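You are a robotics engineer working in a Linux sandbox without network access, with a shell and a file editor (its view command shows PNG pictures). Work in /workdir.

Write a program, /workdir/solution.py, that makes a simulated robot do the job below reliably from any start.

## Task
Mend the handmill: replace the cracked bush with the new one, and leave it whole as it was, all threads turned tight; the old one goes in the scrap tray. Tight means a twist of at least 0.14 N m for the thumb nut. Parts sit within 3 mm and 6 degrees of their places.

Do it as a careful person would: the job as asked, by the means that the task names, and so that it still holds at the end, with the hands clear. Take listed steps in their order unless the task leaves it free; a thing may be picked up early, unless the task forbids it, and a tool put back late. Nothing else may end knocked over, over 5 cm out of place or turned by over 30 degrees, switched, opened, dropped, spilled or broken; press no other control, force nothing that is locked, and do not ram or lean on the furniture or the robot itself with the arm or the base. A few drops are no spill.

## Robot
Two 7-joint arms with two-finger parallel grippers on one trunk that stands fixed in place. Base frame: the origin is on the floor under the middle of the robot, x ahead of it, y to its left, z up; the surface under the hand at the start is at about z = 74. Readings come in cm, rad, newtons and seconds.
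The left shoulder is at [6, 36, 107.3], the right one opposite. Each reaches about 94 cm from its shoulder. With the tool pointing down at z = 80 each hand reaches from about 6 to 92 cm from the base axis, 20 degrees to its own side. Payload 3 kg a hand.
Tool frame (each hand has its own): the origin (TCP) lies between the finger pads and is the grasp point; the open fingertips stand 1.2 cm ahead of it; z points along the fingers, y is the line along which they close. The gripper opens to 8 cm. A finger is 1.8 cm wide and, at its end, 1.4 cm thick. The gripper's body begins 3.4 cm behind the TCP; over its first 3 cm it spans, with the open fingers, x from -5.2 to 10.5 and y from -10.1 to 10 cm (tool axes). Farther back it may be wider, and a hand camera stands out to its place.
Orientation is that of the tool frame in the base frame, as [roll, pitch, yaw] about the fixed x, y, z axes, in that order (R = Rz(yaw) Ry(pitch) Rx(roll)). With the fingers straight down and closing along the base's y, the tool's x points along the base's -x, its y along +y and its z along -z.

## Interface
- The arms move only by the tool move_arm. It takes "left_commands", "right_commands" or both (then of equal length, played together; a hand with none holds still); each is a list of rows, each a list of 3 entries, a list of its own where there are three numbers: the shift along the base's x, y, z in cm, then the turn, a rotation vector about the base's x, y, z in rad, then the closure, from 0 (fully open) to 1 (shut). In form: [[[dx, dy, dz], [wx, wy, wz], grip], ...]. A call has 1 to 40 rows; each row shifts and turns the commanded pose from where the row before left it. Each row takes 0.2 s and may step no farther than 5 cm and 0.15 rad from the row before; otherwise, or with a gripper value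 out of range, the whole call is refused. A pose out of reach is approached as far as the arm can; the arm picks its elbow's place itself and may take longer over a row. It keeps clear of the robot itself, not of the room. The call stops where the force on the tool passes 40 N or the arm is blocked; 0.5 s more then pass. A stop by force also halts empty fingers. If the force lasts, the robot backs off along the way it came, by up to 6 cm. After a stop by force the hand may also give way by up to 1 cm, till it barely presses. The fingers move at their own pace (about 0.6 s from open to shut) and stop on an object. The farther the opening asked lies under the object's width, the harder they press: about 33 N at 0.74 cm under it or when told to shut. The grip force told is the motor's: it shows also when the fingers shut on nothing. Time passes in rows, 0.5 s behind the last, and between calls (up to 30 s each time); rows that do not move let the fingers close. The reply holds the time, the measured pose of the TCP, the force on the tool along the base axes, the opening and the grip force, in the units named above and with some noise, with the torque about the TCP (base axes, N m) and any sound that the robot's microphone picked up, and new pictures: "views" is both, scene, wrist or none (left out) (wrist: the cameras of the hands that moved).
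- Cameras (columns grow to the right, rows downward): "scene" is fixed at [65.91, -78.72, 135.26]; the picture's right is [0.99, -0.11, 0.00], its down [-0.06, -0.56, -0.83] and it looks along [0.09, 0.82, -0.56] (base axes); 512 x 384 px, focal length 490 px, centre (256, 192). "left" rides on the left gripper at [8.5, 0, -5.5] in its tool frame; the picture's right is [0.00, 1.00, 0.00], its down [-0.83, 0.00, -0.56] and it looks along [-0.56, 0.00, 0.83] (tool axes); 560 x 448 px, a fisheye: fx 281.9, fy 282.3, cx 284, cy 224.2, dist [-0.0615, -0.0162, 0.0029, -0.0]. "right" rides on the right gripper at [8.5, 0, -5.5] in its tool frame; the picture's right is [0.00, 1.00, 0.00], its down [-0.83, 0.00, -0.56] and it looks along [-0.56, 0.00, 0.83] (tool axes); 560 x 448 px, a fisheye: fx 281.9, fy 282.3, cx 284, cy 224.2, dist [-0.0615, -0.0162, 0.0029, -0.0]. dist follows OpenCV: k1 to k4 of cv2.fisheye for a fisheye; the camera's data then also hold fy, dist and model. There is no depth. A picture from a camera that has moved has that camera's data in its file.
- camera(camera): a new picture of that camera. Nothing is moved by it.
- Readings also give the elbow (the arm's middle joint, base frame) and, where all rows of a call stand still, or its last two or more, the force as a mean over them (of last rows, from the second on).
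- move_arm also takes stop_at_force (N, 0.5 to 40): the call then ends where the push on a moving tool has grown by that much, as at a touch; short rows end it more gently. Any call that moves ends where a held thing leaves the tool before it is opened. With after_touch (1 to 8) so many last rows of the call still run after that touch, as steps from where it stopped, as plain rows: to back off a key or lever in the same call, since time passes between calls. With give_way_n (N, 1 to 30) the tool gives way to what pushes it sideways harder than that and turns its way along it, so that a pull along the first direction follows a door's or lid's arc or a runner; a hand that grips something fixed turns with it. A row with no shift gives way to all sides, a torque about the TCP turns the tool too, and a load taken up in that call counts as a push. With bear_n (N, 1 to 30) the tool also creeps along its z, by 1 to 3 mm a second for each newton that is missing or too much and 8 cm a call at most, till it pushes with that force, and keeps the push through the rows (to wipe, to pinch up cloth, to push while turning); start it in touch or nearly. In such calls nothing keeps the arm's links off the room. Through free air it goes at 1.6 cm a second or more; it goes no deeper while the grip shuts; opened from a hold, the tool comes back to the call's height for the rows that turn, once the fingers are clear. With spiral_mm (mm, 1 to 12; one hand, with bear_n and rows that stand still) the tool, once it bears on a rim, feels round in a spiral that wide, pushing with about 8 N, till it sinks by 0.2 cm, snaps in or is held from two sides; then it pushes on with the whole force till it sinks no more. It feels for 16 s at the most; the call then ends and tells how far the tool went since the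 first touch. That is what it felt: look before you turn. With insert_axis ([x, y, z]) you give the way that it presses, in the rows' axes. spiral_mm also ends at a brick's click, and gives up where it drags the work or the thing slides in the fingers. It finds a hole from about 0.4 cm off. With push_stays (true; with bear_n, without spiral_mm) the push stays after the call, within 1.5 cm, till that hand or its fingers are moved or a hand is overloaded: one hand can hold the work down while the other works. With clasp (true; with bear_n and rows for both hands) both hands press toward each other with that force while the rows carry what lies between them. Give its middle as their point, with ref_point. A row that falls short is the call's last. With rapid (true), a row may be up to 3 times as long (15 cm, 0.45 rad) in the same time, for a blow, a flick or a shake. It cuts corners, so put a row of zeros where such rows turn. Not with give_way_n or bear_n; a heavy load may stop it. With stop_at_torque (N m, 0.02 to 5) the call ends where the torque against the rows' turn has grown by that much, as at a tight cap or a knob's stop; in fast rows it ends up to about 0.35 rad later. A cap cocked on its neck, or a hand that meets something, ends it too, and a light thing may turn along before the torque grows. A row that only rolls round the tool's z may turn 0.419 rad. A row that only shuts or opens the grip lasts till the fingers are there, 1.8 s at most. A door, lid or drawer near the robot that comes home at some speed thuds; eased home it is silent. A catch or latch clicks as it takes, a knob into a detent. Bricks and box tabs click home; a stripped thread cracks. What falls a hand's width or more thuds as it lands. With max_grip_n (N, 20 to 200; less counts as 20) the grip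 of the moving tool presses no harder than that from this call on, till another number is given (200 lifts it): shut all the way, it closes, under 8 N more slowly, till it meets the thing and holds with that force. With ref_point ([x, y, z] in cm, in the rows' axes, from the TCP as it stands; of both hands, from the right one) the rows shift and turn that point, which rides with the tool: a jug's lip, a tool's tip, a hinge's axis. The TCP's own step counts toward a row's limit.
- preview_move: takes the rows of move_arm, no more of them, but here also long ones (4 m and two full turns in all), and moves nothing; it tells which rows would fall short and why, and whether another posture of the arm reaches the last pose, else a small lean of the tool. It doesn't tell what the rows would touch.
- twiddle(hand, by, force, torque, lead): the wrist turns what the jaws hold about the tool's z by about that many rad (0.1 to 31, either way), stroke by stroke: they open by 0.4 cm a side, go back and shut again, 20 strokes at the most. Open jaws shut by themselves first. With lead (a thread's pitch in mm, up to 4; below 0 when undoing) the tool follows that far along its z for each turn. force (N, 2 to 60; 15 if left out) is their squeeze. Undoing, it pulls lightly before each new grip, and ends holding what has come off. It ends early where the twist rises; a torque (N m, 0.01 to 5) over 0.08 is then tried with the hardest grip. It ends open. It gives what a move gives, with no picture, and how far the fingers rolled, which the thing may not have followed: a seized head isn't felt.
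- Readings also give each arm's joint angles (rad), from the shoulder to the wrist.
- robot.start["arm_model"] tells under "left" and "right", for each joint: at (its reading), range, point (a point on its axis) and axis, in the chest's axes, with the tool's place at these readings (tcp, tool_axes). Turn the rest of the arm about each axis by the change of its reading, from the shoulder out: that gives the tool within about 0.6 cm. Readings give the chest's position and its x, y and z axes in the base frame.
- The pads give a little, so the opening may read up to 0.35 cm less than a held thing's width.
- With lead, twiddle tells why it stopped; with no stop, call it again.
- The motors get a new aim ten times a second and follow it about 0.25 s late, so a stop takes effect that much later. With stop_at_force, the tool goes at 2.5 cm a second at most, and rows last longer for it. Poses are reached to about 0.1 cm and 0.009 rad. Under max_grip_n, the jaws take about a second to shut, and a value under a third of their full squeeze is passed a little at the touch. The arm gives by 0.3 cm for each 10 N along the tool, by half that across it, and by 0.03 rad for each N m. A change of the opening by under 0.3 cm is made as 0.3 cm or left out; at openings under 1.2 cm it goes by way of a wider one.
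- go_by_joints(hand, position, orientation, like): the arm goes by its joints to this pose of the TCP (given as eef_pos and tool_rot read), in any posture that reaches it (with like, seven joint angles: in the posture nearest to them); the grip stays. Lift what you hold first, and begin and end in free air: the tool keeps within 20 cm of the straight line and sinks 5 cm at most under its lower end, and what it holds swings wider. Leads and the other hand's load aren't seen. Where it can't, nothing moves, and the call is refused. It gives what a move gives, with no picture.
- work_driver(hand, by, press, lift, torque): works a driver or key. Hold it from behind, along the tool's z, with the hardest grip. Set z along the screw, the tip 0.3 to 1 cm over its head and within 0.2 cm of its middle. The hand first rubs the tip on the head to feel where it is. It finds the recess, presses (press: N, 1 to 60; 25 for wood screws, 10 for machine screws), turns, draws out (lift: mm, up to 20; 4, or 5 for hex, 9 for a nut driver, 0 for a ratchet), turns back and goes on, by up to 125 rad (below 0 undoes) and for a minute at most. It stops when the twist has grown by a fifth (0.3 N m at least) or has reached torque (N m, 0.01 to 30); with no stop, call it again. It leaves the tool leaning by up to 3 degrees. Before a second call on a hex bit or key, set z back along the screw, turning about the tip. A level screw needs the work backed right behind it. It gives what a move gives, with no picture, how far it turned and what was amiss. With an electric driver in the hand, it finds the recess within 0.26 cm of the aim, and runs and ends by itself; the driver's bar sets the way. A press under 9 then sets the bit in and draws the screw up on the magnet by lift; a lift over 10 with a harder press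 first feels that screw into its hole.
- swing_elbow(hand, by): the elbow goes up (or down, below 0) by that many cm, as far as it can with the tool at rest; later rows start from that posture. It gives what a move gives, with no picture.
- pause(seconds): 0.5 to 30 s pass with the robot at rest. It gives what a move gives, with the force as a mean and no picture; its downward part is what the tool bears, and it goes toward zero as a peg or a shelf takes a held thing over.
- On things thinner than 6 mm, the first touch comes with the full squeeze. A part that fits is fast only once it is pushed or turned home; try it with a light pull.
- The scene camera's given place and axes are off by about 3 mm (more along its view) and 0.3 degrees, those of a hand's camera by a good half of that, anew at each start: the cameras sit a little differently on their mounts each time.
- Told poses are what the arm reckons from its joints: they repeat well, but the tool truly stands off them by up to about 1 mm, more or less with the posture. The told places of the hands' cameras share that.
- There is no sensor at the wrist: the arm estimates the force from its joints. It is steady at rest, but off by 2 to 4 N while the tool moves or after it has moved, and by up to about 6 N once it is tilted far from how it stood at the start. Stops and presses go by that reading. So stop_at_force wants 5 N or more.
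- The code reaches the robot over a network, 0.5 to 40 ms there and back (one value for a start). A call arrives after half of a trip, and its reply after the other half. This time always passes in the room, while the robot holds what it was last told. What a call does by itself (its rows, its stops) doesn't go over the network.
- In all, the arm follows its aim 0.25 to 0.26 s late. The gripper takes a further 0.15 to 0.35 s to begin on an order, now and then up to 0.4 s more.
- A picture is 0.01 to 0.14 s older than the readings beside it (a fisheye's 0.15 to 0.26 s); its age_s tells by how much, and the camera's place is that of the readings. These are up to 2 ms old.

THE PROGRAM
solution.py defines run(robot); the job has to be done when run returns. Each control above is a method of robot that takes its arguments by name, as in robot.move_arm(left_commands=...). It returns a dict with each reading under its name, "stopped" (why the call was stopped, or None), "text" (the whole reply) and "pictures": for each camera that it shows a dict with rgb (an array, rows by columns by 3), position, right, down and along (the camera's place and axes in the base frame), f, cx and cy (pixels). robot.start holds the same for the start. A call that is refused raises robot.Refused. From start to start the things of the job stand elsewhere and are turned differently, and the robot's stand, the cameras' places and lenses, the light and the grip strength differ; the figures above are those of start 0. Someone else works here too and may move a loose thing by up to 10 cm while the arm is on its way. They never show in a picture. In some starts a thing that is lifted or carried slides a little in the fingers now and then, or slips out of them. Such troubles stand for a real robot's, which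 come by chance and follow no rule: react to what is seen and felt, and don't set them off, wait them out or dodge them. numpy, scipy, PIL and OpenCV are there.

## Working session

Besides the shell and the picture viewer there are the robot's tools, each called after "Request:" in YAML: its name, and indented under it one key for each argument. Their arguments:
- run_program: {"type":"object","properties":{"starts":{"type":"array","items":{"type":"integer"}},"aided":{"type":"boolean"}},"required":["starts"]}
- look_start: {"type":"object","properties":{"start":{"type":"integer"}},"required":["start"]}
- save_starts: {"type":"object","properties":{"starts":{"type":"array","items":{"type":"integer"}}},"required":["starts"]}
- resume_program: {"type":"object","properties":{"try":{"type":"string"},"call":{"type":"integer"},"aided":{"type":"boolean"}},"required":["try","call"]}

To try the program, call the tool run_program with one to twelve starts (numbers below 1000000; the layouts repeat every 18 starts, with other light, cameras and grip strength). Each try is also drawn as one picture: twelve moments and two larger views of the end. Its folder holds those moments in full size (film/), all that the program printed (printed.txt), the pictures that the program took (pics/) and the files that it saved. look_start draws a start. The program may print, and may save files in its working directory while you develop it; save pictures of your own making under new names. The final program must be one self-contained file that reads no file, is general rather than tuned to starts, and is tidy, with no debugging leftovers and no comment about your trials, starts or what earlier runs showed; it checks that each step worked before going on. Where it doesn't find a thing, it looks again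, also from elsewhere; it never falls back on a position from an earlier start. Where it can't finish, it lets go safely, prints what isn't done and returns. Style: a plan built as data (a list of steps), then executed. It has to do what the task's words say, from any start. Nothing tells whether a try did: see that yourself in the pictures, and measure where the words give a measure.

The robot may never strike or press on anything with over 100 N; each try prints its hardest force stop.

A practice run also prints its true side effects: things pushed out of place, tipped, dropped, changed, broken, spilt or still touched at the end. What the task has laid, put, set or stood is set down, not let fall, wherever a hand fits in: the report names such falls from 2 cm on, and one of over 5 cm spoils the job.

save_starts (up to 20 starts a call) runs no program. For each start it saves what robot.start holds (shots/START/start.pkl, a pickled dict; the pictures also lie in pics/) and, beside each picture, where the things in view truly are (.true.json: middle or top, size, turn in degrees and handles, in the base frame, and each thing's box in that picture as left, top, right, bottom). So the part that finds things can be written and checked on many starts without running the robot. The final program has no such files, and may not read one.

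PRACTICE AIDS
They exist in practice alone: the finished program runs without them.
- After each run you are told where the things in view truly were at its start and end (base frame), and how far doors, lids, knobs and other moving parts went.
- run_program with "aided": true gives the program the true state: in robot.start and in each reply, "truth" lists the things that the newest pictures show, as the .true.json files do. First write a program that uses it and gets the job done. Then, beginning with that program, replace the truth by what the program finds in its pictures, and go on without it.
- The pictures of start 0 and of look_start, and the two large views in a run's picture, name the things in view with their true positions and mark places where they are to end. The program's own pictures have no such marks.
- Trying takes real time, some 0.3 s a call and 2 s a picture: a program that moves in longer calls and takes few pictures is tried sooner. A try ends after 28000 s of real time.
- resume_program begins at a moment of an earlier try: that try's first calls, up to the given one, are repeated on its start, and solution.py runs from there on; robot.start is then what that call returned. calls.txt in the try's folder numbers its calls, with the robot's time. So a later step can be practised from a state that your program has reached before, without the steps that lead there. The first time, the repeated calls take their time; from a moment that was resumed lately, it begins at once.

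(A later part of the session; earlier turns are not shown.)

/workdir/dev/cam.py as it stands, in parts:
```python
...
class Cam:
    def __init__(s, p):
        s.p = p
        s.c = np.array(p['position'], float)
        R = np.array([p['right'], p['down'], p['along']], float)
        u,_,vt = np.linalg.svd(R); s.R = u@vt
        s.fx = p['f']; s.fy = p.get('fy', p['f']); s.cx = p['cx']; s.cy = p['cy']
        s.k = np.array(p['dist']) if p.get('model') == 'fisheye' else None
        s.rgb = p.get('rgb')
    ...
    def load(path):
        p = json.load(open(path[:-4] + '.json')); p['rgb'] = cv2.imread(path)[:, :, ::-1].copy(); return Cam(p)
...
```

View /workdir/tmp/s1.png

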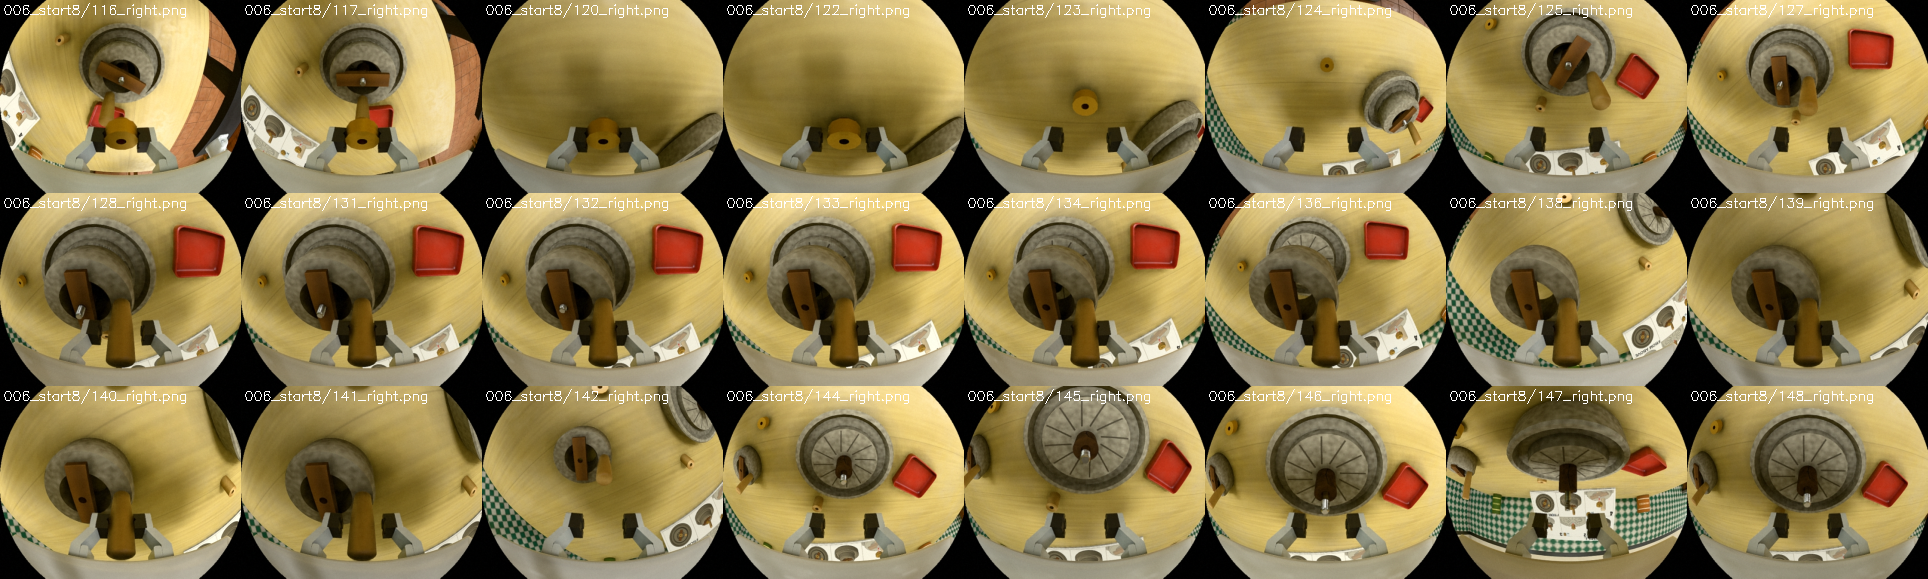

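```bash
mkdir -p /workdir/src; cd /workdir; cat > src/a_shapes.py <<'E'
"""Mends the handmill: swaps its cracked bush for the new one and puts it together again.

Lengths are in cm and angles in degrees. Parts are found by their colours, then measured by
fitting the edges of their shapes to pictures from the hand cameras.
"""
import itertools
import math
from collections import namedtuple

import cv2
import numpy as np
from scipy import ndimage
from scipy.spatial.transform import Rotation

TABLE = 74.0
UP = np.array([0.0, 0.0, 1.0])


# ---------------------------------------------------------------- geometry

def unit(v):
    return v / np.maximum(np.linalg.norm(v, axis=-1, keepdims=True), 1e-9)


def wrap(angle):
    return (angle + 180.0) % 360.0 - 180.0


def heading(v):
    return math.degrees(math.atan2(v[1], v[0]))


def towards(angle):
    return np.array([math.cos(math.radians(angle)), math.sin(math.radians(angle)), 0.0])


def angle_between(a, b):
    return math.degrees(math.acos(np.clip(unit(a) @ unit(b), -1.0, 1.0)))


def turn(vector):
    return Rotation.from_rotvec(vector, degrees=True).as_matrix()


def turn_onto(a, b):
    """The shortest turn that takes direction a to direction b."""
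    axis = np.cross(a, b)
    return turn(angle_between(a, b) * (unit(axis) if np.linalg.norm(axis) > 1e-6 else np.eye(3)[0]))


def frame(origin=(0, 0, 0), axes=np.eye(3)):
    pose = np.eye(4)
    pose[:3, :3], pose[:3, 3] = axes, origin
    return pose


def inverse(pose):
    return frame(-pose[:3, :3].T @ pose[:3, 3], pose[:3, :3].T)


def apply(pose, points):
    return np.asarray(points, float) @ pose[:3, :3].T + pose[:3, 3]


def lean(pose):
    """How far a pose's z axis stands off the vertical."""
    return angle_between(pose[:3, 2], UP)


def grid(reach, step):
    """Level offsets that fill a disc."""
    ticks = np.arange(-round(reach / step), round(reach / step) + 1) * step
    return np.array([(x, y, 0.0) for x in ticks for y in ticks if math.hypot(x, y) <= reach + 1e-6])


# ---------------------------------------------------------------- shapes

class Solid:
    """An upright drum (one half width) or block (two) in the frame of a part."""

    def __init__(self, half, low, high, x=0.0, y=0.0):
        self.round = np.isscalar(half)
        self.half = np.append(np.broadcast_to(half, 2), (high - low) / 2)
        self.middle = np.array([x, y, (low + high) / 2])

    def distance(self, points):
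        q = np.abs(points - self.middle)
        if self.round:
            q = np.stack([np.hypot(q[:, 0], q[:, 1]), q[:, 2]], 1) - self.half[1:]
        else:
            q = q - self.half
        return np.linalg.norm(np.maximum(q, 0), axis=1) + np.minimum(q.max(axis=1), 0)

    def hides(self, eye, points, shrink):
        """Which of the points lie behind this solid as seen from the eye."""
        half, start = self.half - shrink, eye - self.middle
        ray = points - eye + 1e-9
        ends = np.sort([(-half - start) / ray, (half - start) / ray], axis=0)
        enter, leave = ends[0].max(axis=1), ends[1].min(axis=1)
        if self.round:
            a, b = (ray[:, :2] ** 2).sum(axis=1), ray[:, :2] @ start[:2]
            root = np.sqrt(np.maximum(b * b - a * (start[:2] @ start[:2] - half[0] ** 2), 0))
            enter, leave = np.maximum(enter, (-b - root) / a), np.minimum(leave, (-b + root) / a)
        return np.maximum(enter, 0) < np.minimum(leave, 1)

    def skin(self, step=0.6):
        ticks = [np.linspace(-h, h, int(2 * h / step) + 2) for h in self.half]
        q = np.array(list(itertools.product(*ticks)))
        q = q[np.isclose(np.abs(q), self.half).any(axis=1)]
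        if self.round:
            radius = np.abs(q[:, :2]).max(axis=1, keepdims=True)
            q[:, :2] = unit(q[:, :2]) * radius
        return q + self.middle


def ring(radius, z, shade=0, x=0.0):
    """Edge points of a circle: rows of place, direction and shade (1: darker inside, 0: either)."""
    a = np.linspace(0, 2 * math.pi, int(14 + 9 * radius), endpoint=False)
    c, s, zero = np.cos(a), np.sin(a), np.zeros_like(a)
    return np.stack([x + radius * c, radius * s, z + zero, -s, c, zero, shade + zero], 1)


def line(start, end, shade=0):
    start, end = np.array(start, float), np.array(end, float)
    count = int(3 + 2 * np.linalg.norm(end - start))
    return np.array([[*(start + (end - start) * (i + 0.5) / count), *unit(end - start), shade]
                     for i in range(count)])


def rectangle(half_x, half_y, z, shade=0, corner=0.0):
    sides = [((half_x, corner - half_y), (half_x, half_y - corner)),
             ((half_x - corner, half_y), (corner - half_x, half_y))]
    return np.vstack([line((s * a[0], s * a[1], z), (s * b[0], s * b[1], z), shade)
                      for a, b in sides for s in (1, -1)])


class Shape:
    """A part with its origin under its middle: the solids it fills and the edges it shows."""

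    def __init__(self, solids, edges=(), flanks=()):
        self.solids, self.flanks = solids, flanks
        self.fixed_edges = np.vstack(edges) if edges else np.zeros((0, 7))
        self.height = max(s.middle[2] + s.half[2] for s in solids)
        self.middle = solids[0].middle
        self._skin = None

    @property
    def skin(self):
        if self._skin is None:
            self._skin = np.vstack([s.skin() for s in self.solids])
        return self._skin

    def distance(self, points):
        return np.min([s.distance(points) for s in self.solids], axis=0)

    def hides(self, eye, points, shrink=0.0):
        return np.any([s.hides(eye, points, shrink) for s in self.solids], axis=0)

    def edges(self, eye):
        """The edges that face the eye, with the outlines of the round flanks."""
        found = [self.fixed_edges]
        for radius, low, high, x in self.flanks:
            away = eye[:2] - (x, 0)
            spread = math.degrees(math.acos(min(1.0, radius / max(np.linalg.norm(away), 1e-6))))
            for side in (-spread, spread):
                foot = towards(heading(away) + side) * radius + (x, 0, 0)
                found.append(line(foot + low * UP, foot + high * UP))
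        found = np.vstack(found)
        return found[~self.hides(eye, found[:, :3], shrink=0.04)]


PLATEAU = 5.0
SPINDLE_TIP = 11.2
PEG_OFFSET = 4.2

BED = Shape([Solid(8.9, 0, 4.1), Solid(5.9, 0, PLATEAU), Solid(0.4, PLATEAU, SPINDLE_TIP)],
            [ring(8.9, 4.1, 1), ring(8.0, 4.1, 1)])
RUNNER = Shape([Solid(5.45, 0, 4.3), Solid((1.15, 4.1), 4.3, 4.85), Solid(1.05, 4.3, 10.9, x=PEG_OFFSET)],
               [ring(5.45, 4.3), ring(5.45, 0), ring(3.0, 4.3, 1), ring(0.435, 4.85, 1), rectangle(1.15, 4.1, 4.85)],
               [(1.05, 4.5, 10.3, PEG_OFFSET), (5.45, 0.3, 4.0, 0)])
NUT = Shape([Solid(1.42, 0.7, 2.1), Solid(0.95, 0, 0.7)],
            [ring(1.42, 2.1), ring(1.42, 0.7), ring(0.95, 0), ring(0.4, 2.1), ring(0.4, 0)],
            [(1.42, 0.7, 2.1, 0), (0.95, 0, 0.7, 0)])
BUSH = Shape([Solid(1.25, 0, 3.6)],
             [ring(1.25, 3.6), ring(1.25, 0), ring(0.435, 3.6), ring(0.435, 0)],
             [(1.25, 0, 3.6, 0)])
E
cat > src/b_view.py <<'E'


# ---------------------------------------------------------------- pictures

Thing = namedtuple('Thing', 'shape pose')


class View:
    """A picture and its camera. The mount (a shift and a turn) corrects the camera's told place."""

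    def __init__(self, picture, mount=None, hand=None):
        u, _, vt = np.linalg.svd(np.array([picture['right'], picture['down'], picture['along']], float))
        self.told = frame(picture['position'], (u @ vt).T)
        self.mount = np.zeros(6) if mount is None else mount
        self.hand = hand
        self.focal = np.array([picture['f'], picture.get('fy', picture['f'])])
        self.centre = np.array([picture['cx'], picture['cy']])
        self.fisheye = picture['dist'] if picture.get('model') == 'fisheye' else None
        self.rgb = cv2.GaussianBlur(np.asarray(picture['rgb'], np.float32), (0, 0), 0.7)

    @property
    def pose(self):
        return self.told @ frame(self.mount[:3], turn(self.mount[3:]))

    def project(self, points):
        q = apply(inverse(self.pose), points)
        if self.fisheye is None:
            return q[..., :2] / np.maximum(q[..., 2:], 1e-3) * self.focal + self.centre
        angle = np.minimum(np.arctan2(np.linalg.norm(q[..., :2], axis=-1, keepdims=True), q[..., 2:]), 1.5)
        bent = angle * np.polyval([*self.fisheye[::-1], 1.0], angle ** 2)
        return unit(q[..., :2]) * bent * self.focal + self.centre

    def shows(self, points, things=()):
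        """Which points lie in the picture and behind neither the hand nor one of the things."""
        pixels = self.project(points)
        seen = ((pixels > 3) & (pixels < np.array(self.rgb.shape[1::-1]) - 4)).all(axis=1)
        if self.fisheye is not None:
            seen &= np.linalg.norm((pixels - self.centre) / self.focal, axis=1) < 0.96
        for thing in [*things, *([self.hand] if self.hand else [])]:
            local = inverse(thing.pose)
            seen &= ~thing.shape.hides(apply(local, self.pose[:3, 3]), apply(local, points))
        return seen

    def colours(self, pixels):
        flat = pixels.reshape(-1, 2)
        found = [ndimage.map_coordinates(self.rgb[..., c], flat.T[::-1], order=1, mode='nearest') for c in range(3)]
        return np.stack(found, 1).reshape(*pixels.shape[:-1], 3)


# ---------------------------------------------------------------- fitting shapes to edges

OPPONENT = np.array([[0.45, 0.4, 0.15], [1.3, -1.3, 0.0], [0.0, 0.7, -0.7]]).T


def contrast(inner, outer, shade):
    """How much of an edge there is between two colours; 1 is a plain one."""
    change = (outer - inner) @ OPPONENT / (0.5 * (outer + inner) @ OPPONENT[:, :1] + 25.0) / 0.12
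    return np.where(change[..., 0] * shade >= 0, np.linalg.norm(change, axis=-1), 0.0)


def outline(shape, pose, view, others):
    """The shape's edges that a view shows: places in the shape's frame, normals in the picture, shades."""
    edges = shape.edges(apply(inverse(pose), view.pose[:3, 3]))
    edges = edges[view.shows(apply(pose, edges[:, :3]), others)]
    points = apply(pose, edges[:, :3])
    along = unit(view.project(points + 0.05 * edges[:, 3:6] @ pose[:3, :3].T) - view.project(points))
    return edges[:, :3], np.stack([-along[:, 1], along[:, 0]], 1), edges[:, 6]


def nearest_edges(view, pixels, normals, shades, reach):
    """For each point, how far along its normal the picture's edge lies, and how plain it is."""
    steps = np.arange(-reach - 1.5, reach + 1.6, 0.5)
    aside = np.array([-1.5, 0.0, 1.5])[:, None, None, None] * (normals @ [[0, 1], [-1, 0]])[:, None]
    colours = view.colours(pixels[:, None] + steps[:, None] * normals[:, None] + aside).mean(axis=0)
    level = np.broadcast_to(colours.mean(axis=1, keepdims=True), colours[:, 4:].shape)
    half = (colours[:, 4:] - colours[:, :-4]) / 2
    strength = contrast(level - half, level + half, shades[:, None])
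    before, peak, after, steps = strength[:, :-2], strength[:, 1:-1], strength[:, 2:], steps[3:-3]
    merit = ((peak >= before) & (peak > after)) * np.minimum(peak, 1.5) * np.exp(-(steps / reach) ** 2)
    best = np.arange(len(pixels)), merit.argmax(axis=1)
    bend = np.maximum(2 * peak[best] - before[best] - after[best], 1e-6)
    offsets = steps[best[1]] + 0.25 * np.clip((after[best] - before[best]) / bend, -1, 1)
    return offsets, np.minimum(peak[best], 1.0) * (merit[best] > 0)


def nudged(shape, pose, step):
    """The pose shifted along, and turned about, the base axes through the shape's middle."""
    middle = apply(pose, shape.middle)
    return frame(middle + step[:3], turn(step[3:6])) @ frame(-middle) @ pose


def fit(shape, pose, views, doubt, others=(), mount_doubt=None, reaches=(6, 4, 3, 2, 2)):
    """Draws a pose onto the edges in the views; returns it with the share of its edges that were met.

    doubt tells how far the three shifts and three turns may be off. With mount_doubt, the mount
    that the views share is fitted too.
    """
    mount = views[0].mount
    doubt = np.concatenate([doubt, np.zeros(6) if mount_doubt is None else mount_doubt])
    free = np.flatnonzero(doubt)
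    state = np.concatenate([np.zeros(6), mount])

    def pixels(trial, seen):
        mount[:] = trial[6:]
        moved = nudged(shape, pose, trial)
        return [view.project(apply(moved, points)) for view, (points, _, _) in zip(views, seen)]

    for reach in reaches:
        seen = [outline(shape, nudged(shape, pose, state), view, others) for view in views]
        normals = np.vstack([s[1] for s in seen])
        if len(normals) < 15:
            return pose, 0.0
        now = pixels(state, seen)
        offsets, plain = np.hstack([nearest_edges(view, at, *s[1:], reach) for view, at, s in zip(views, now, seen)])
        slopes = np.stack([((np.vstack(pixels(state + 0.01 * np.eye(12)[i], seen)) - np.vstack(now)) * normals)
                           .sum(axis=1) / 0.01 for i in free], 1)
        step = np.zeros(len(free))
        for _ in range(6):
            weights = 0.5 * plain ** 2 / (1 + ((offsets - slopes @ step) / (0.25 * reach)) ** 2) ** 2
            step = np.linalg.solve(slopes.T @ (weights[:, None] * slopes) + np.diag(doubt[free] ** -2.0),
                                   slopes.T @ (weights * offsets) - state[free] / doubt[free] ** 2)
        state[free] += step
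        mount[:] = state[6:]
    met = plain * np.exp(-(offsets - slopes @ step) ** 2 / 2)
    return nudged(shape, pose, state), float(met.mean())


def scan(shape, pose, views, shifts, others=(), width=1.5):
    """For each shift of the pose, how plain the edges are that the shape's outline would lie on."""
    total, count = np.zeros(len(shifts)), 0
    for view in views:
        points, normals, shades = outline(shape, pose, view, others)
        pixels = view.project(apply(pose, points) + shifts[:, None])
        strength = contrast(view.colours(pixels - width * normals), view.colours(pixels + width * normals), shades)
        total, count = total + np.minimum(strength / 1.5, 1.0).sum(axis=1), count + len(points)
    return total / max(count, 15)
E
cat > dev/lib.py <<'E'
import glob, pickle, sys, json
for f in sorted(glob.glob('/workdir/src/*.py')): exec(compile(open(f).read(), f, 'exec'))
def save(path, im): cv2.imwrite(path, np.ascontiguousarray(np.clip(im,0,255).astype(np.uint8)[:,:,::-1]))
def loadpic(path):
    p = json.load(open(path[:-4] + '.json')); p['rgb'] = cv2.imread(path)[:, :, ::-1].copy(); return p
def overlay(view, things, size=400, others=(), raw=None, pad=1.25, half=None):
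    pts = [view.project(apply(t.pose, outline(t.shape, t.pose, view, [o for o in list(things)+list(others) if o is not t])[0])) for t in things]
    allp = np.vstack(pts)
    if not len(allp): allp = view.project(things[0].pose[:3,3][None])
    c = (allp.min(0)+allp.max(0))/2; h = half or max(20,(allp.max(0)-allp.min(0)).max()/2*pad); k = size/(2*h)
    M = np.array([[k,0,size/2-k*c[0]],[0,k,size/2-k*c[1]]])
    im = cv2.warpAffine(view.rgb if raw is None else raw, M, (size,size), flags=cv2.INTER_CUBIC)
    im = (255*(np.clip(im,0,255)/255.)**0.7).astype(np.uint8)
    for p,col in zip(pts,[(0,255,255),(255,0,255),(0,0,255),(0,255,0)]):
        for u in p: cv2.circle(im, tuple(np.round((M[:,:2]@u+M[:,2])*16).astype(int)), 18, col, -1, cv2.LINE_AA, 4)
    return im
def label(im, s):
    im=np.ascontiguousarray(im); cv2.putText(im,s,(3,14),0,0.45,(0,0,0),3); cv2.putText(im,s,(3,14),0,0.45,(255,255,255),1); return im
def sheet(path, ims, cols):
    ims=list(ims)
    while len(ims)%cols: ims.append(np.zeros_like(ims[0]))
    save(path, np.vstack([np.hstack(ims[i:i+cols]) for i in range(0,len(ims),cols)]))
def log11(s): return pickle.load(open('/workdir/runs/011_start%d/log.pkl'%s,'rb'))
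S11=[18,19,20,21,23,24,27,28,32,33,34,35]
np.set_printoptions(precision=2, suppress=True, linewidth=200)
E
cat > tmp/t1.py <<'E'
exec(open('/workdir/dev/lib.py').read())
ims=[]
for s in [18,24]:
    L=log11(s); e=L[2]; T=e['truth']; v=View(e['pic'])
    c=np.array(T['bed stone']['centre']); c[2]=74
    bed,q=fit(BED,frame(c),[v],[.3,.3,0,0,0,0]); print(bed[:3,3]-c,q)
    run=frame(c+5*UP,turn(UP*T['runner stone']['yaw'])); run,q=fit(RUNNER,run,[v],[.3,.3,0,0,0,3]); print(run[:3,3]-c,q)
    nut,q=fit(NUT,frame(c+9.9*UP),[v],[.3,.3,0,0,0,0]); print(nut[:3,3]-c,q)
    ims.append(overlay(v,[Thing(BED,bed),Thing(RUNNER,run),Thing(NUT,nut)],900,raw=e['pic']['rgb'],pad=1.05))
sheet('tmp/s1.png',ims,2)
E
python3 tmp/t1.py
```

```text
[ 0.22 -0.22  0.  ] 0.35407074048860687
[-0.23  0.13  5.  ] 0.5181321328730982
[-0.   0.2  9.9] 0.8450964473948921
[0.04 0.02 0.  ] 0.45310609611375896
[ 0.03 -0.08  5.  ] 0.5183350120663859
[-0.04 -0.08  9.9 ] 0.7554291753624254
```

View /workdir/tmp/s1.png

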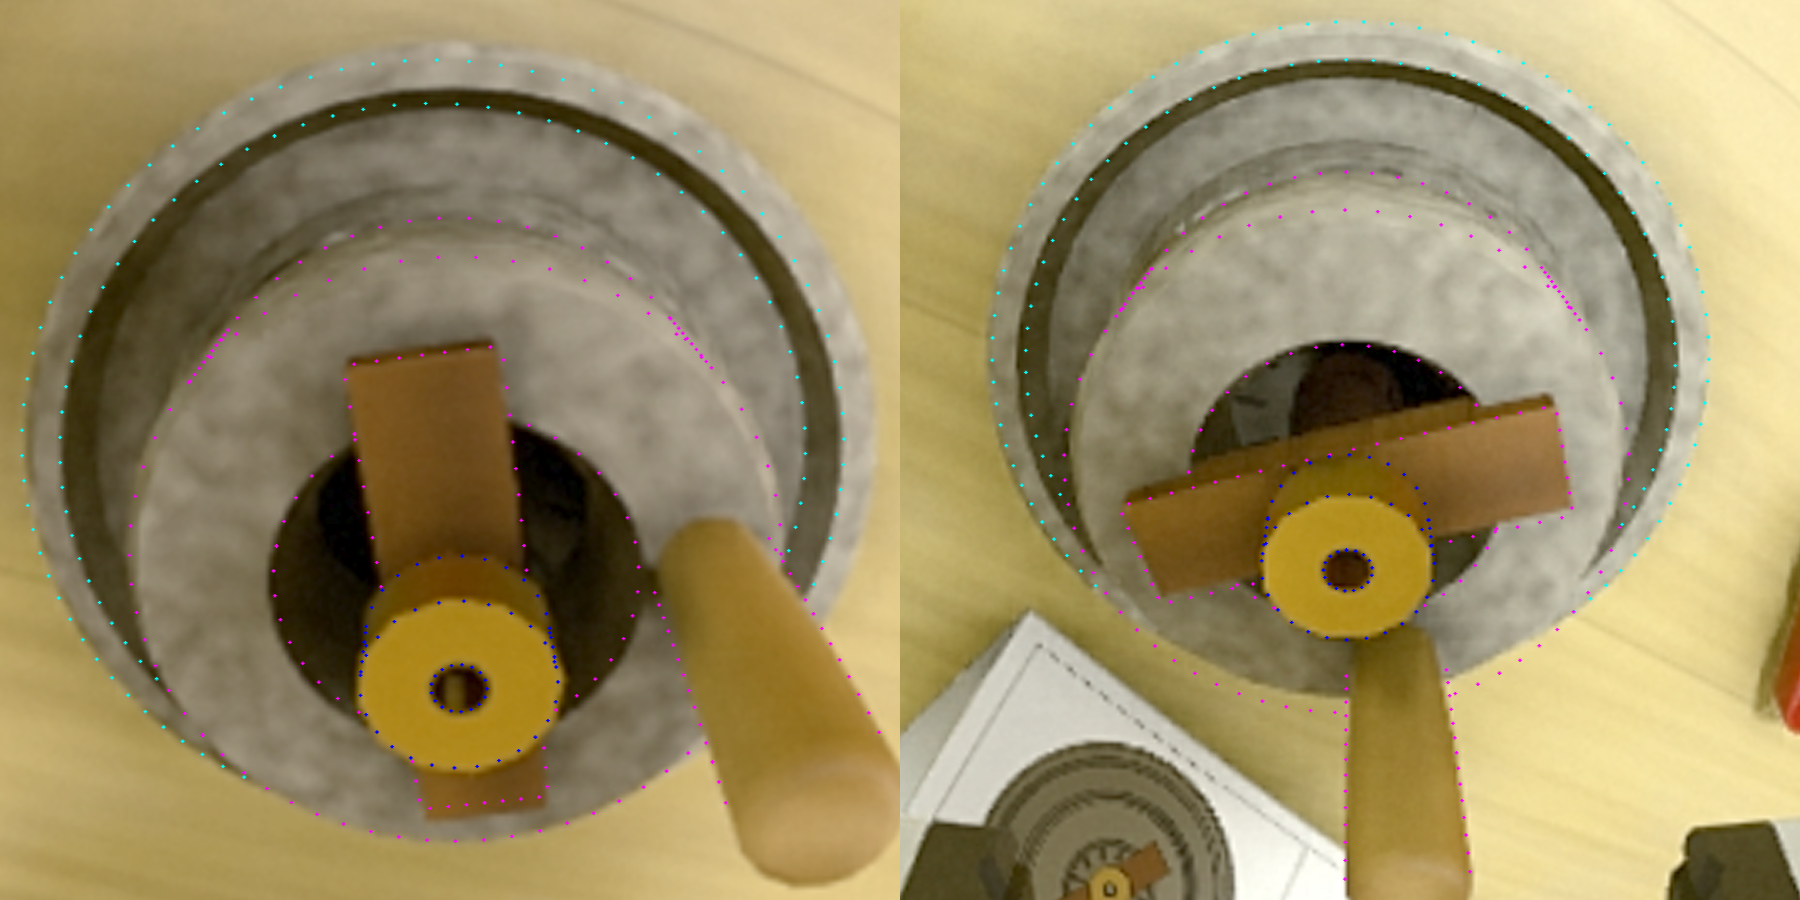

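```bash
cd /workdir; cat > tmp/t2.py <<'E'
exec(open('/workdir/dev/lib.py').read())
def hough(items, rs, zs, sign=0, w=0.7):
    H=np.zeros((len(zs),len(rs))); N=H.copy()
    a=np.linspace(0,2*np.pi,48,endpoint=False); D=np.stack([np.cos(a),np.sin(a),0*a],1); Tn=np.stack([-np.sin(a),np.cos(a),0*a],1)
    for v,c in items:
        P=c+rs[None,:,None,None]*D[None,None]+zs[:,None,None,None]*UP
        u=v.project(P); t=unit(v.project(P+0.05*Tn)-u); n=np.stack([-t[...,1],t[...,0]],-1)
        s=contrast(v.colours(u-w*n),v.colours(u+w*n),sign)
        H+=np.minimum(s,2).mean(-1)
    return H/len(items)
def peaks(H,rs,zs,n=8):
    m=(H==ndimage.maximum_filter(H,7)); idx=np.argwhere(m); idx=sorted(idx,key=lambda i:-H[tuple(i)])[:n]
    return [(round(rs[j],2),round(zs[i],2),round(H[i,j],2)) for i,j in idx]
if __name__=='__main__':
  items=[]
  M=Shape(NUT.solids,[ring(1.42,2.1),ring(0.4,2.1,1)])
  for s in S11:
    L=log11(s); T=L[2]['truth']; m=np.zeros(6); vs=[View(e['pic'],m) for e in L[2:6]]
    c=np.array(T['bed stone']['centre']); c[2]=74
    nut,q=fit(M,frame(c+9.9*UP),vs,[.1,.1,0,0,0,0],mount_doubt=[.2,.2,.2,.2,.2,.2]); print(s,nut[:3,3]-c,round(q,2),m)
    c=nut[:3,3]*[1,1,0]+74*UP
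    items+=[(v,c) for v in vs]
  rs=np.arange(0.2,9.6,0.05); zs=np.arange(-0.5,13,0.1)
  H=hough(items[::1],rs,zs); print(peaks(H,rs,zs,14))
  im=cv2.resize(np.clip(H/H.max()*300,0,255)[::-1],None,fx=4,fy=6,interpolation=cv2.INTER_NEAREST); save('tmp/s1.png',np.repeat(im[...,None],3,2))
E
time python3 tmp/t2.py
```

```text
18 [0.05 0.09 9.9 ] 0.92 [-0.12 -0.01  0.25 -0.03 -0.01  0.02]
19 [0.02 0.08 9.9 ] 0.95 [ 0.05 -0.    0.2   0.    0.   -0.01]
20 [0.04 0.05 9.9 ] 0.95 [ 0.06  0.13  0.22 -0.05  0.08  0.04]
21 [0.1  0.04 9.9 ] 0.93 [-0.09 -0.15  0.11  0.02 -0.02  0.  ]
23 [0.01 0.05 9.9 ] 0.95 [ 0.14  0.01  0.23 -0.07  0.08  0.03]
24 [-0.03 -0.17  9.9 ] 0.89 [-0.05 -0.06 -0.14  0.04  0.05  0.04]
27 [-0.06 -0.03  9.9 ] 0.95 [-0.01 -0.03  0.06  0.02 -0.06 -0.04]
28 [0.06 0.03 9.9 ] 0.95 [ 0.1  -0.09  0.03  0.01  0.04  0.01]
32 [0.05 0.12 9.9 ] 0.97 [-0.08 -0.   -0.13  0.06 -0.06 -0.03]
33 [-0.04  0.02  9.9 ] 0.97 [-0.04  0.11  0.11 -0.08  0.03  0.03]
34 [ 0.14 -0.09  9.9 ] 0.97 [-0.15  0.05  0.16  0.   -0.03  0.01]
35 [-0.02  0.    9.9 ] 0.96 [-0.05  0.12  0.15 -0.04  0.01  0.02]
[(np.float64(0.4), np.float64(12.0), np.float64(1.99)), (np.float64(1.45), np.float64(12.0), np.float64(1.85)), (np.float64(8.05), np.float64(4.7), np.float64(1.5)), (np.float64(3.05), np.float64(9.2), np.float64(1.27)), (np.float64(7.95), np.float64(5.8), np.float64(1.06)), (np.float64(5.6), np.float64(8.7), np.float64(0.99)), (np.float64(7.6), np.float64(3.6), np.float64(0.98)), (np.float64(7.65), np.float64(6.2), np.float64(0.96)), (np.float64(8.05), np.float64(2.3), np.float64(0.88)), (np.float64(0.85), np.float64(12.9), np.float64(0.84)), (np.float64(0.95), np.float64(10.9), np.float64(0.83)), (np.float64(0.2), np.float64(0.5), np.float64(0.83)), (np.float64(1.4), np.float64(10.5), np.float64(0.81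)), (np.float64(9.0), np.float64(4.3), np.float64(0.8))]
real	0m29.081s
user	0m28.232s
sys	0m0.897s
```

View /workdir/tmp/s1.png

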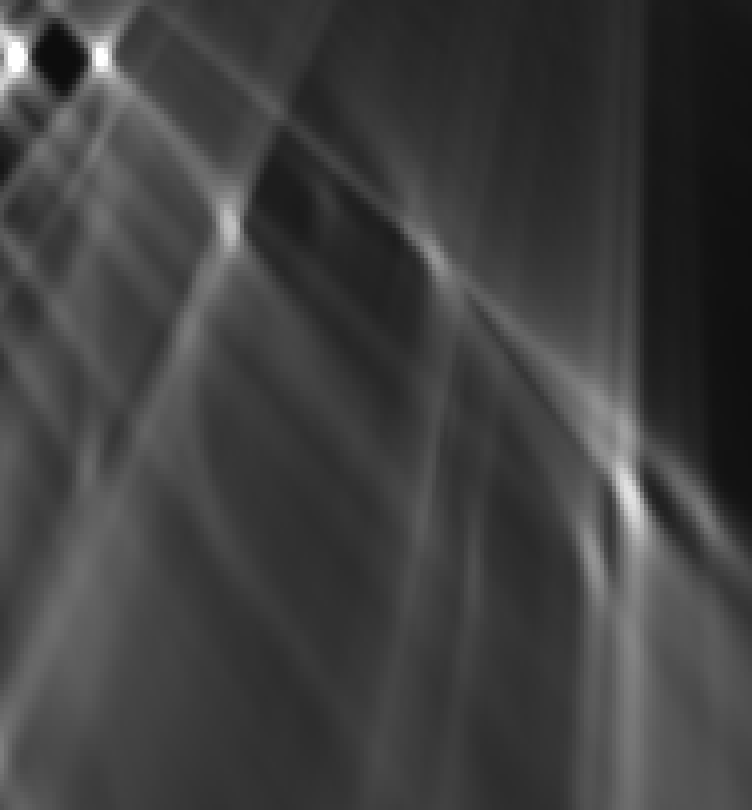

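```bash
cd /workdir; cat > tmp/t3.py <<'E'
exec(open('/workdir/dev/lib.py').read())
from scipy.optimize import least_squares
rings=np.array([[8.05,4.7,1],[8.9,4.6,1],[3.05,9.2,1],[1.45,12.0,0],[0.4,12.0,1],[5.5,8.9,0],[1.45,10.6,0]])
OCC=Shape([Solid(5.35,5,8.9),Solid((1.15,4.1),9.2,9.85),Solid(1.1,9.2,15.9,x=4.2),Solid(1.35,10.65,11.95),Solid(7.9,0,3)])
data=[]
for s in S11:
    L=log11(s); T=L[2]['truth']; m=np.zeros(6); vs=[View(e['pic'],m) for e in L[2:6]]
    c=np.array(T['bed stone']['centre']); c[2]=74
    data.append(dict(s=s,m=m,vs=vs,c0=c.copy(),c=c,occ=Thing(OCC,frame(c,turn(UP*T['runner stone']['yaw'])))))
def pts(r,z,a): return np.stack([r*np.cos(a),r*np.sin(a),z+0*a],1)
for reach in [5,3,2,2]:
    obs=[]
    for k,d in enumerate(data):
        for v in d['vs']:
            for j,(r,z,sh) in enumerate(rings):
                a=np.linspace(0,2*np.pi,int(20+8*r),endpoint=False); P=d['c']+pts(r,z,a)
                ok=v.shows(P,[d['occ']]); a=a[ok]; P=P[ok]
                if not len(a): continue
                u=v.project(P); t=unit(v.project(d['c']+pts(r,z,a+0.01))-u); n=np.stack([-t[:,1],t[:,0]],1)
                o,w=nearest_edges(v,u,n,np.full(len(a),sh),reach)
                obs.append((k,v,j,a,u+o[:,None]*n,n,w))
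    nr=len(rings)
    def res(x,split=False):
        R=x[:2*nr].reshape(-1,2); X=x[2*nr:].reshape(-1,8); out=[]
        for k,d in enumerate(data): d['m'][:]=X[k,2:]; d['c'][:2]=d['c0'][:2]+X[k,:2]
        for k,v,j,a,u,n,w in obs: out.append(((v.project(data[k]['c']+pts(*R[j],a))-u)*n).sum(1)*w)
        if split: return out
        return np.concatenate(out+[(X/np.array([.08,.08,.12,.12,.12,.15,.15,.15])).ravel()*1.0])
    x0=np.concatenate([rings[:,:2].ravel()]+[np.r_[d['c'][:2]-d['c0'][:2],d['m']] for d in data])
    r0=res(x0); J=np.stack([(res(x0+1e-3*np.eye(len(x0))[i])-r0)/1e-3 for i in range(len(x0))],1); dx=np.zeros(len(x0))
    for it in range(8):
        e=r0+J@dx; w=1/(1+(e/(0.25*reach))**2)**2; w[-96:]=1
        dx=-np.linalg.solve(J.T@(w[:,None]*J),J.T@(w*r0))
    x=x0+dx; out=res(x,True); rings[:,:2]=x[:2*nr].reshape(-1,2)
np.set_printoptions(precision=3)
for j in range(nr):
    e=np.concatenate([o for o,b in zip(out,obs) if b[2]==j]); print(rings[j],'mad px',np.median(np.abs(e)).round(2))
X=x[2*nr:].reshape(-1,8); print(np.round(X,2)); print(X.mean(0),X.std(0))
E
time python3 tmp/t3.py
```

```text
[8.054 4.795 1.   ] mad px 0.11
[8.984 4.429 1.   ] mad px 0.23
[3.065 9.274 1.   ] mad px 0.15
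[ 1.427 12.085  0.   ] mad px 0.2
[ 0.394 12.091  1.   ] mad px 0.16
[5.572 8.842 0.   ] mad px 0.37
[ 1.426 10.73   0.   ] mad px 0.26
[[ 0.06  0.09 -0.17  0.05  0.31 -0.02  0.18  0.17]
 [ 0.02  0.09  0.07  0.07  0.13  0.08 -0.08 -0.08]
 [ 0.05  0.05  0.02  0.17  0.19 -0.1   0.19  0.13]
 [ 0.11  0.04 -0.11 -0.12  0.02 -0.06  0.02  0.09]
 [ 0.02  0.06  0.11  0.04  0.19 -0.15  0.16  0.08]
 [-0.04 -0.19 -0.03 -0.01 -0.32  0.06  0.01  0.01]
 [-0.06 -0.03 -0.01  0.02 -0.09  0.02 -0.07 -0.04]
 [ 0.07  0.03  0.1  -0.05 -0.06 -0.02  0.02 -0.01]
 [ 0.06  0.13 -0.09  0.06 -0.22  0.11 -0.03  0.01]
 [-0.04  0.02 -0.06  0.12  0.04 -0.22  0.09  0.12]
 [ 0.14 -0.09 -0.18  0.11  0.15  0.05  0.08  0.11]
 [-0.02  0.01 -0.08  0.18  0.13 -0.01  0.12  0.1 ]]
[ 0.032  0.016 -0.036  0.053  0.038 -0.021  0.059  0.058] [0.058 0.083 0.094 0.082 0.175 0.094 0.088 0.074]
real	0m10.555s
user	0m11.235s
sys	0m0.192s
```

```bash
cd /workdir; python3 - <<'E'
import re
s=open('src/a_shapes.py').read()
s=s[:s.index('BED = Shape')]+'''BED = Shape([Solid(9.0, 0, 3.6), Solid(5.9, 3.6, PLATEAU), Solid(0.4, PLATEAU, SPINDLE_TIP)],
            [ring(8.98, 4.37, 1), ring(8.05, 4.73, 1)])
RUNNER = Shape([Solid(5.45, 0, 4.2), Solid((1.15, 4.1), 4.2, 4.85), Solid(1.05, 4.2, 10.9, x=PEG_OFFSET)],
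               [ring(5.57, 3.78), ring(3.06, 4.21, 1), ring(0.435, 4.85, 1), rectangle(1.15, 4.1, 4.85)],
               [(1.05, 4.5, 10.3, PEG_OFFSET)])
NUT = Shape([Solid(1.43, 0.74, 2.1), Solid(0.95, 0, 0.74)],
            [ring(1.43, 2.1), ring(1.43, 0.74), ring(0.95, 0), ring(0.395, 2.1), ring(0.395, 0)],
            [(1.43, 0.74, 2.1, 0), (0.95, 0, 0.74, 0)])
BUSH = Shape([Solid(1.25, 0, 3.6)],
             [ring(1.25, 3.6), ring(1.25, 0), ring(0.435, 3.6), ring(0.435, 0)],
             [(1.25, 0, 3.6, 0)])
'''
s=s.replace("self._skin = np.vstack([s.skin() for s in self.solids])","self._skin = np.vstack([s.skin() for s in self.solids] + [self.fixed_edges[:, :3]])")
open('src/a_shapes.py','w').write(s)
E
cat > tmp/t4.py <<'E'
exec(open('/workdir/dev/lib.py').read())
MILL=Shape([Solid(5.35,5,8.9),Solid((1.15,4.1),9.2,9.85),Solid(1.1,9.2,15.9,x=4.2),Solid(1.35,10.7,11.95),Solid(7.9,0,3)],
   [ring(8.98,4.37,1),ring(8.05,4.73,1),ring(3.06,9.21,1),ring(1.43,12.02),ring(0.395,12.02,1)])
cal={}
for s in S11:
    L=log11(s); T=L[2]['truth']; m=np.zeros(6); vs=[View(e['pic'],m) for e in L[2:6]]
    c=np.array(T['bed stone']['centre']); c[2]=74
    p,q=fit(MILL,frame(c,turn(UP*T['runner stone']['yaw'])),vs,[.3,.3,0,0,0,0],mount_doubt=[.15,.15,.15,.15,.15,.15])
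    m2=np.zeros(6); vs2=[View(e['pic'],m2) for e in L[2:5]]
    p2,q2=fit(BED,frame(c),vs2,[.3,.3,0,0,0,0],[Thing(RUNNER,frame(c+5*UP,p[:3,:3]))],mount_doubt=[.15,.15,.15,.15,.15,.15])
    print(s,(p[:3,3]-c)[:2],round(q,2),m,'| bed only',(p2[:3,3]-c)[:2],round(q2,2),m2)
    cal[s]=(m.copy(),p)
pickle.dump(cal,open('tmp/cal.pkl','wb'))
E
python3 tmp/t4.py
cat > dev/shapefit.py <<'E'
def refine(make, par, cases, doubt, iters=(4,3,2,2), sig=0.3):
    """make(par)->(solids, list of edge arrays builder) ; cases: [views, pose, others]"""
    par=np.array(par,float); p0=par.copy()
    for reach in iters:
        A=np.diag(np.full(len(par),sig**-2.)); b=(p0-par)/sig**2; Q=[]
        for c in cases:
            sh=make(par)
            if np.any(doubt): c[1],q=fit(sh,c[1],c[0],doubt,c[2],reaches=(reach,2)); Q.append(q)
            for v in c[0]:
                eye=apply(inverse(c[1]),v.pose[:3,3])
                def alled(p):
                    s=make(p); s.hides=lambda e,pts,shrink=0: np.zeros(len(pts),bool); return s.edges(eye)
                E=alled(par); ok=~sh.hides(eye,E[:,:3],0.04)&v.shows(apply(c[1],E[:,:3]),c[2])
                if not ok.any(): continue
                P=apply(c[1],E[ok,:3]); u=v.project(P); t=unit(v.project(P+0.05*E[ok,3:6]@c[1][:3,:3].T)-u); n=np.stack([-t[:,1],t[:,0]],1)
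                o,w=nearest_edges(v,u,n,E[ok,6],reach); J=[]
                for i in range(len(par)):
                    E2=alled(par+1e-5*np.eye(len(par))[i]); J.append(((v.project(apply(c[1],E2[ok,:3]))-u)*n).sum(1)/1e-5 if len(E2)==len(E) else 0*o)
                J=np.array(J).T; w=w**2/(1+(o/(0.5*reach))**2)**2
                A+=J.T@(w[:,None]*J); b+=J.T@(w*o)
        par+=np.linalg.solve(A,b); print(np.round(par,3).tolist(),'q',np.round(np.mean(Q),2) if Q else '')
    return par
E
cat > tmp/t5.py <<'E'
exec(open('/workdir/dev/lib.py').read()); exec(open('dev/shapefit.py').read())
cal=pickle.load(open('tmp/cal.pkl','rb'))
cases=[]
for s in S11:
    L=log11(s); m,p=cal[s]; cases.append([[View(e['pic'],m) for e in L[2:6]],frame(5*UP)@p,[Thing(NUT,frame(9.9*UP)@p)]])
def make(p): return Shape(RUNNER.solids,[rectangle(p[0],p[1],p[2]),ring(3.06,4.21,1),ring(p[7],p[8],x=p[4])],[(p[3],4.8,6.1,p[4]),(p[5],6.5,7.9,p[4]),(p[6],8.4,10.1,p[4])])
par=refine(make,[1.16,4.11,4.85,1.04,4.2,1.04,1.04,0.9,10.7],cases,[0,0,0,0,0,2],iters=(4,3,2,2,2))
ims=[overlay(c[0][k],[Thing(make(par),c[1])],450,c[2]) for c in cases[:2] for k in range(4)]
cases=[]
for s in S11:
    L=log11(s); m,p=cal[s]; E=[e for e in L if e['tag'] in('bush7','bush0') and e['hand']=='right']
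    if s in(20,28) or not E: continue
    b=np.array(E[0]['truth']['new bush']['centre']); b[2]=74
    cases.append([[View(e['pic'],m) for e in E],frame(b),[]])
def make(p): return Shape([Solid(1.22,0,3.55)],[ring(p[0],p[1]),ring(p[2],p[3]),ring(p[4],p[5],1)],[(p[6],0.2,3.4,0)])
par=refine(make,[1.25,3.6,1.25,0,0.435,3.6,1.25],cases,[.2,.2,0,0,0,0],iters=(4,3,2,2,2))
ims+=[overlay(c[0][k],[Thing(make(par),c[1])],450,c[2]) for c in cases[:2] for k in range(2)]
sheet('tmp/s1.png',ims,4)
E
python3 tmp/t5.py
```

```text
18 [0.06 0.09] 0.82 [-0.16  0.01  0.36 -0.02  0.15  0.13] | bed only [0.07 0.09] 0.78 [-0.09  0.02  0.35 -0.03 -0.    0.01]
19 [0.03 0.09] 0.81 [ 0.05  0.02  0.19  0.05 -0.06 -0.05] | bed only [0.03 0.09] 0.77 [ 0.01 -0.    0.18 -0.01  0.02  0.01]
20 [0.05 0.05] 0.84 [ 0.03  0.13  0.25 -0.09  0.16  0.11] | bed only [0.06 0.05] 0.81 [ 0.07  0.14  0.24 -0.09  0.06  0.03]
21 [0.11 0.03] 0.81 [-0.11 -0.15  0.08 -0.05  0.03  0.06] | bed only [0.12 0.02] 0.79 [-0.08 -0.11  0.07  0.03 -0.02  0.  ]
23 [0.02 0.06] 0.85 [ 0.13  0.01  0.26 -0.11  0.14  0.07] | bed only [0.03 0.06] 0.82 [ 0.14  0.04  0.25 -0.05  0.08  0.03]
24 [-0.03 -0.19] 0.82 [-0.03 -0.05 -0.26  0.06  0.    0.01] | bed only [-0.03 -0.18] 0.81 [-0.05 -0.05 -0.26  0.04 -0.01  0.  ]
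27 [-0.05 -0.03] 0.82 [-0.01 -0.02 -0.04 -0.   -0.06 -0.04] | bed only [-0.05 -0.04] 0.8 [-0.03 -0.03 -0.04  0.   -0.    0.  ]
28 [0.07 0.03] 0.84 [ 0.1  -0.08  0.01  0.    0.02 -0.  ] | bed only [0.08 0.04] 0.82 [ 0.08 -0.06 -0.    0.02  0.04  0.01]
32 [0.06 0.13] 0.84 [-0.09  0.02 -0.16  0.09 -0.02  0.  ] | bed only [0.06 0.13] 0.81 [-0.08 -0.   -0.17  0.02 -0.02  0.  ]
33 [-0.03  0.02] 0.83 [-0.06  0.1   0.1  -0.18  0.09  0.09] | bed only [-0.02  0.02] 0.8 [-0.02  0.15  0.1  -0.09  0.02  0.02]
34 [ 0.14 -0.09] 0.85 [-0.18  0.06  0.2   0.04  0.07  0.08] | bed only [ 0.15 -0.1 ] 0.82 [-0.13  0.04  0.19 -0.02 -0.02  0.01]
35 [-0.02  0.01] 0.83 [-0.07  0.13  0.19 -0.03  0.1   0.08] | bed only [-0.01  0.01] 0.79 [-0.03  0.12  0.18 -0.07  0.02  0.02]
[1.112, 4.167, 4.799, 0.983, 4.199, 1.036, 1.06, 0.9, 10.7] q 0.76
[1.099, 4.175, 4.789, 1.04, 4.199, 1.035, 1.062, 0.9, 10.7] q 0.9
[1.161, 4.177, 4.775, 0.996, 4.198, 1.034, 1.062, 0.9, 10.7] q 0.87
[1.124, 4.176, 4.778, 1.04, 4.199, 1.033, 1.062, 0.9, 10.7] q 0.83
[1.108, 4.174, 4.789, 0.996, 4.199, 1.033, 1.062, 0.9, 10.7] q 0.85
[1.246, 3.601, 1.246, -0.009, 0.419, 3.602, 1.241] q 0.74
[1.244, 3.602, 1.245, -0.013, 0.419, 3.602, 1.24] q 0.76
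[1.242, 3.603, 1.244, -0.015, 0.419, 3.603, 1.24] q 0.76
[1.242, 3.603, 1.244, -0.016, 0.419, 3.603, 1.24] q 0.76
[1.242, 3.603, 1.244, -0.016, 0.419, 3.603, 1.24] q 0.76
```

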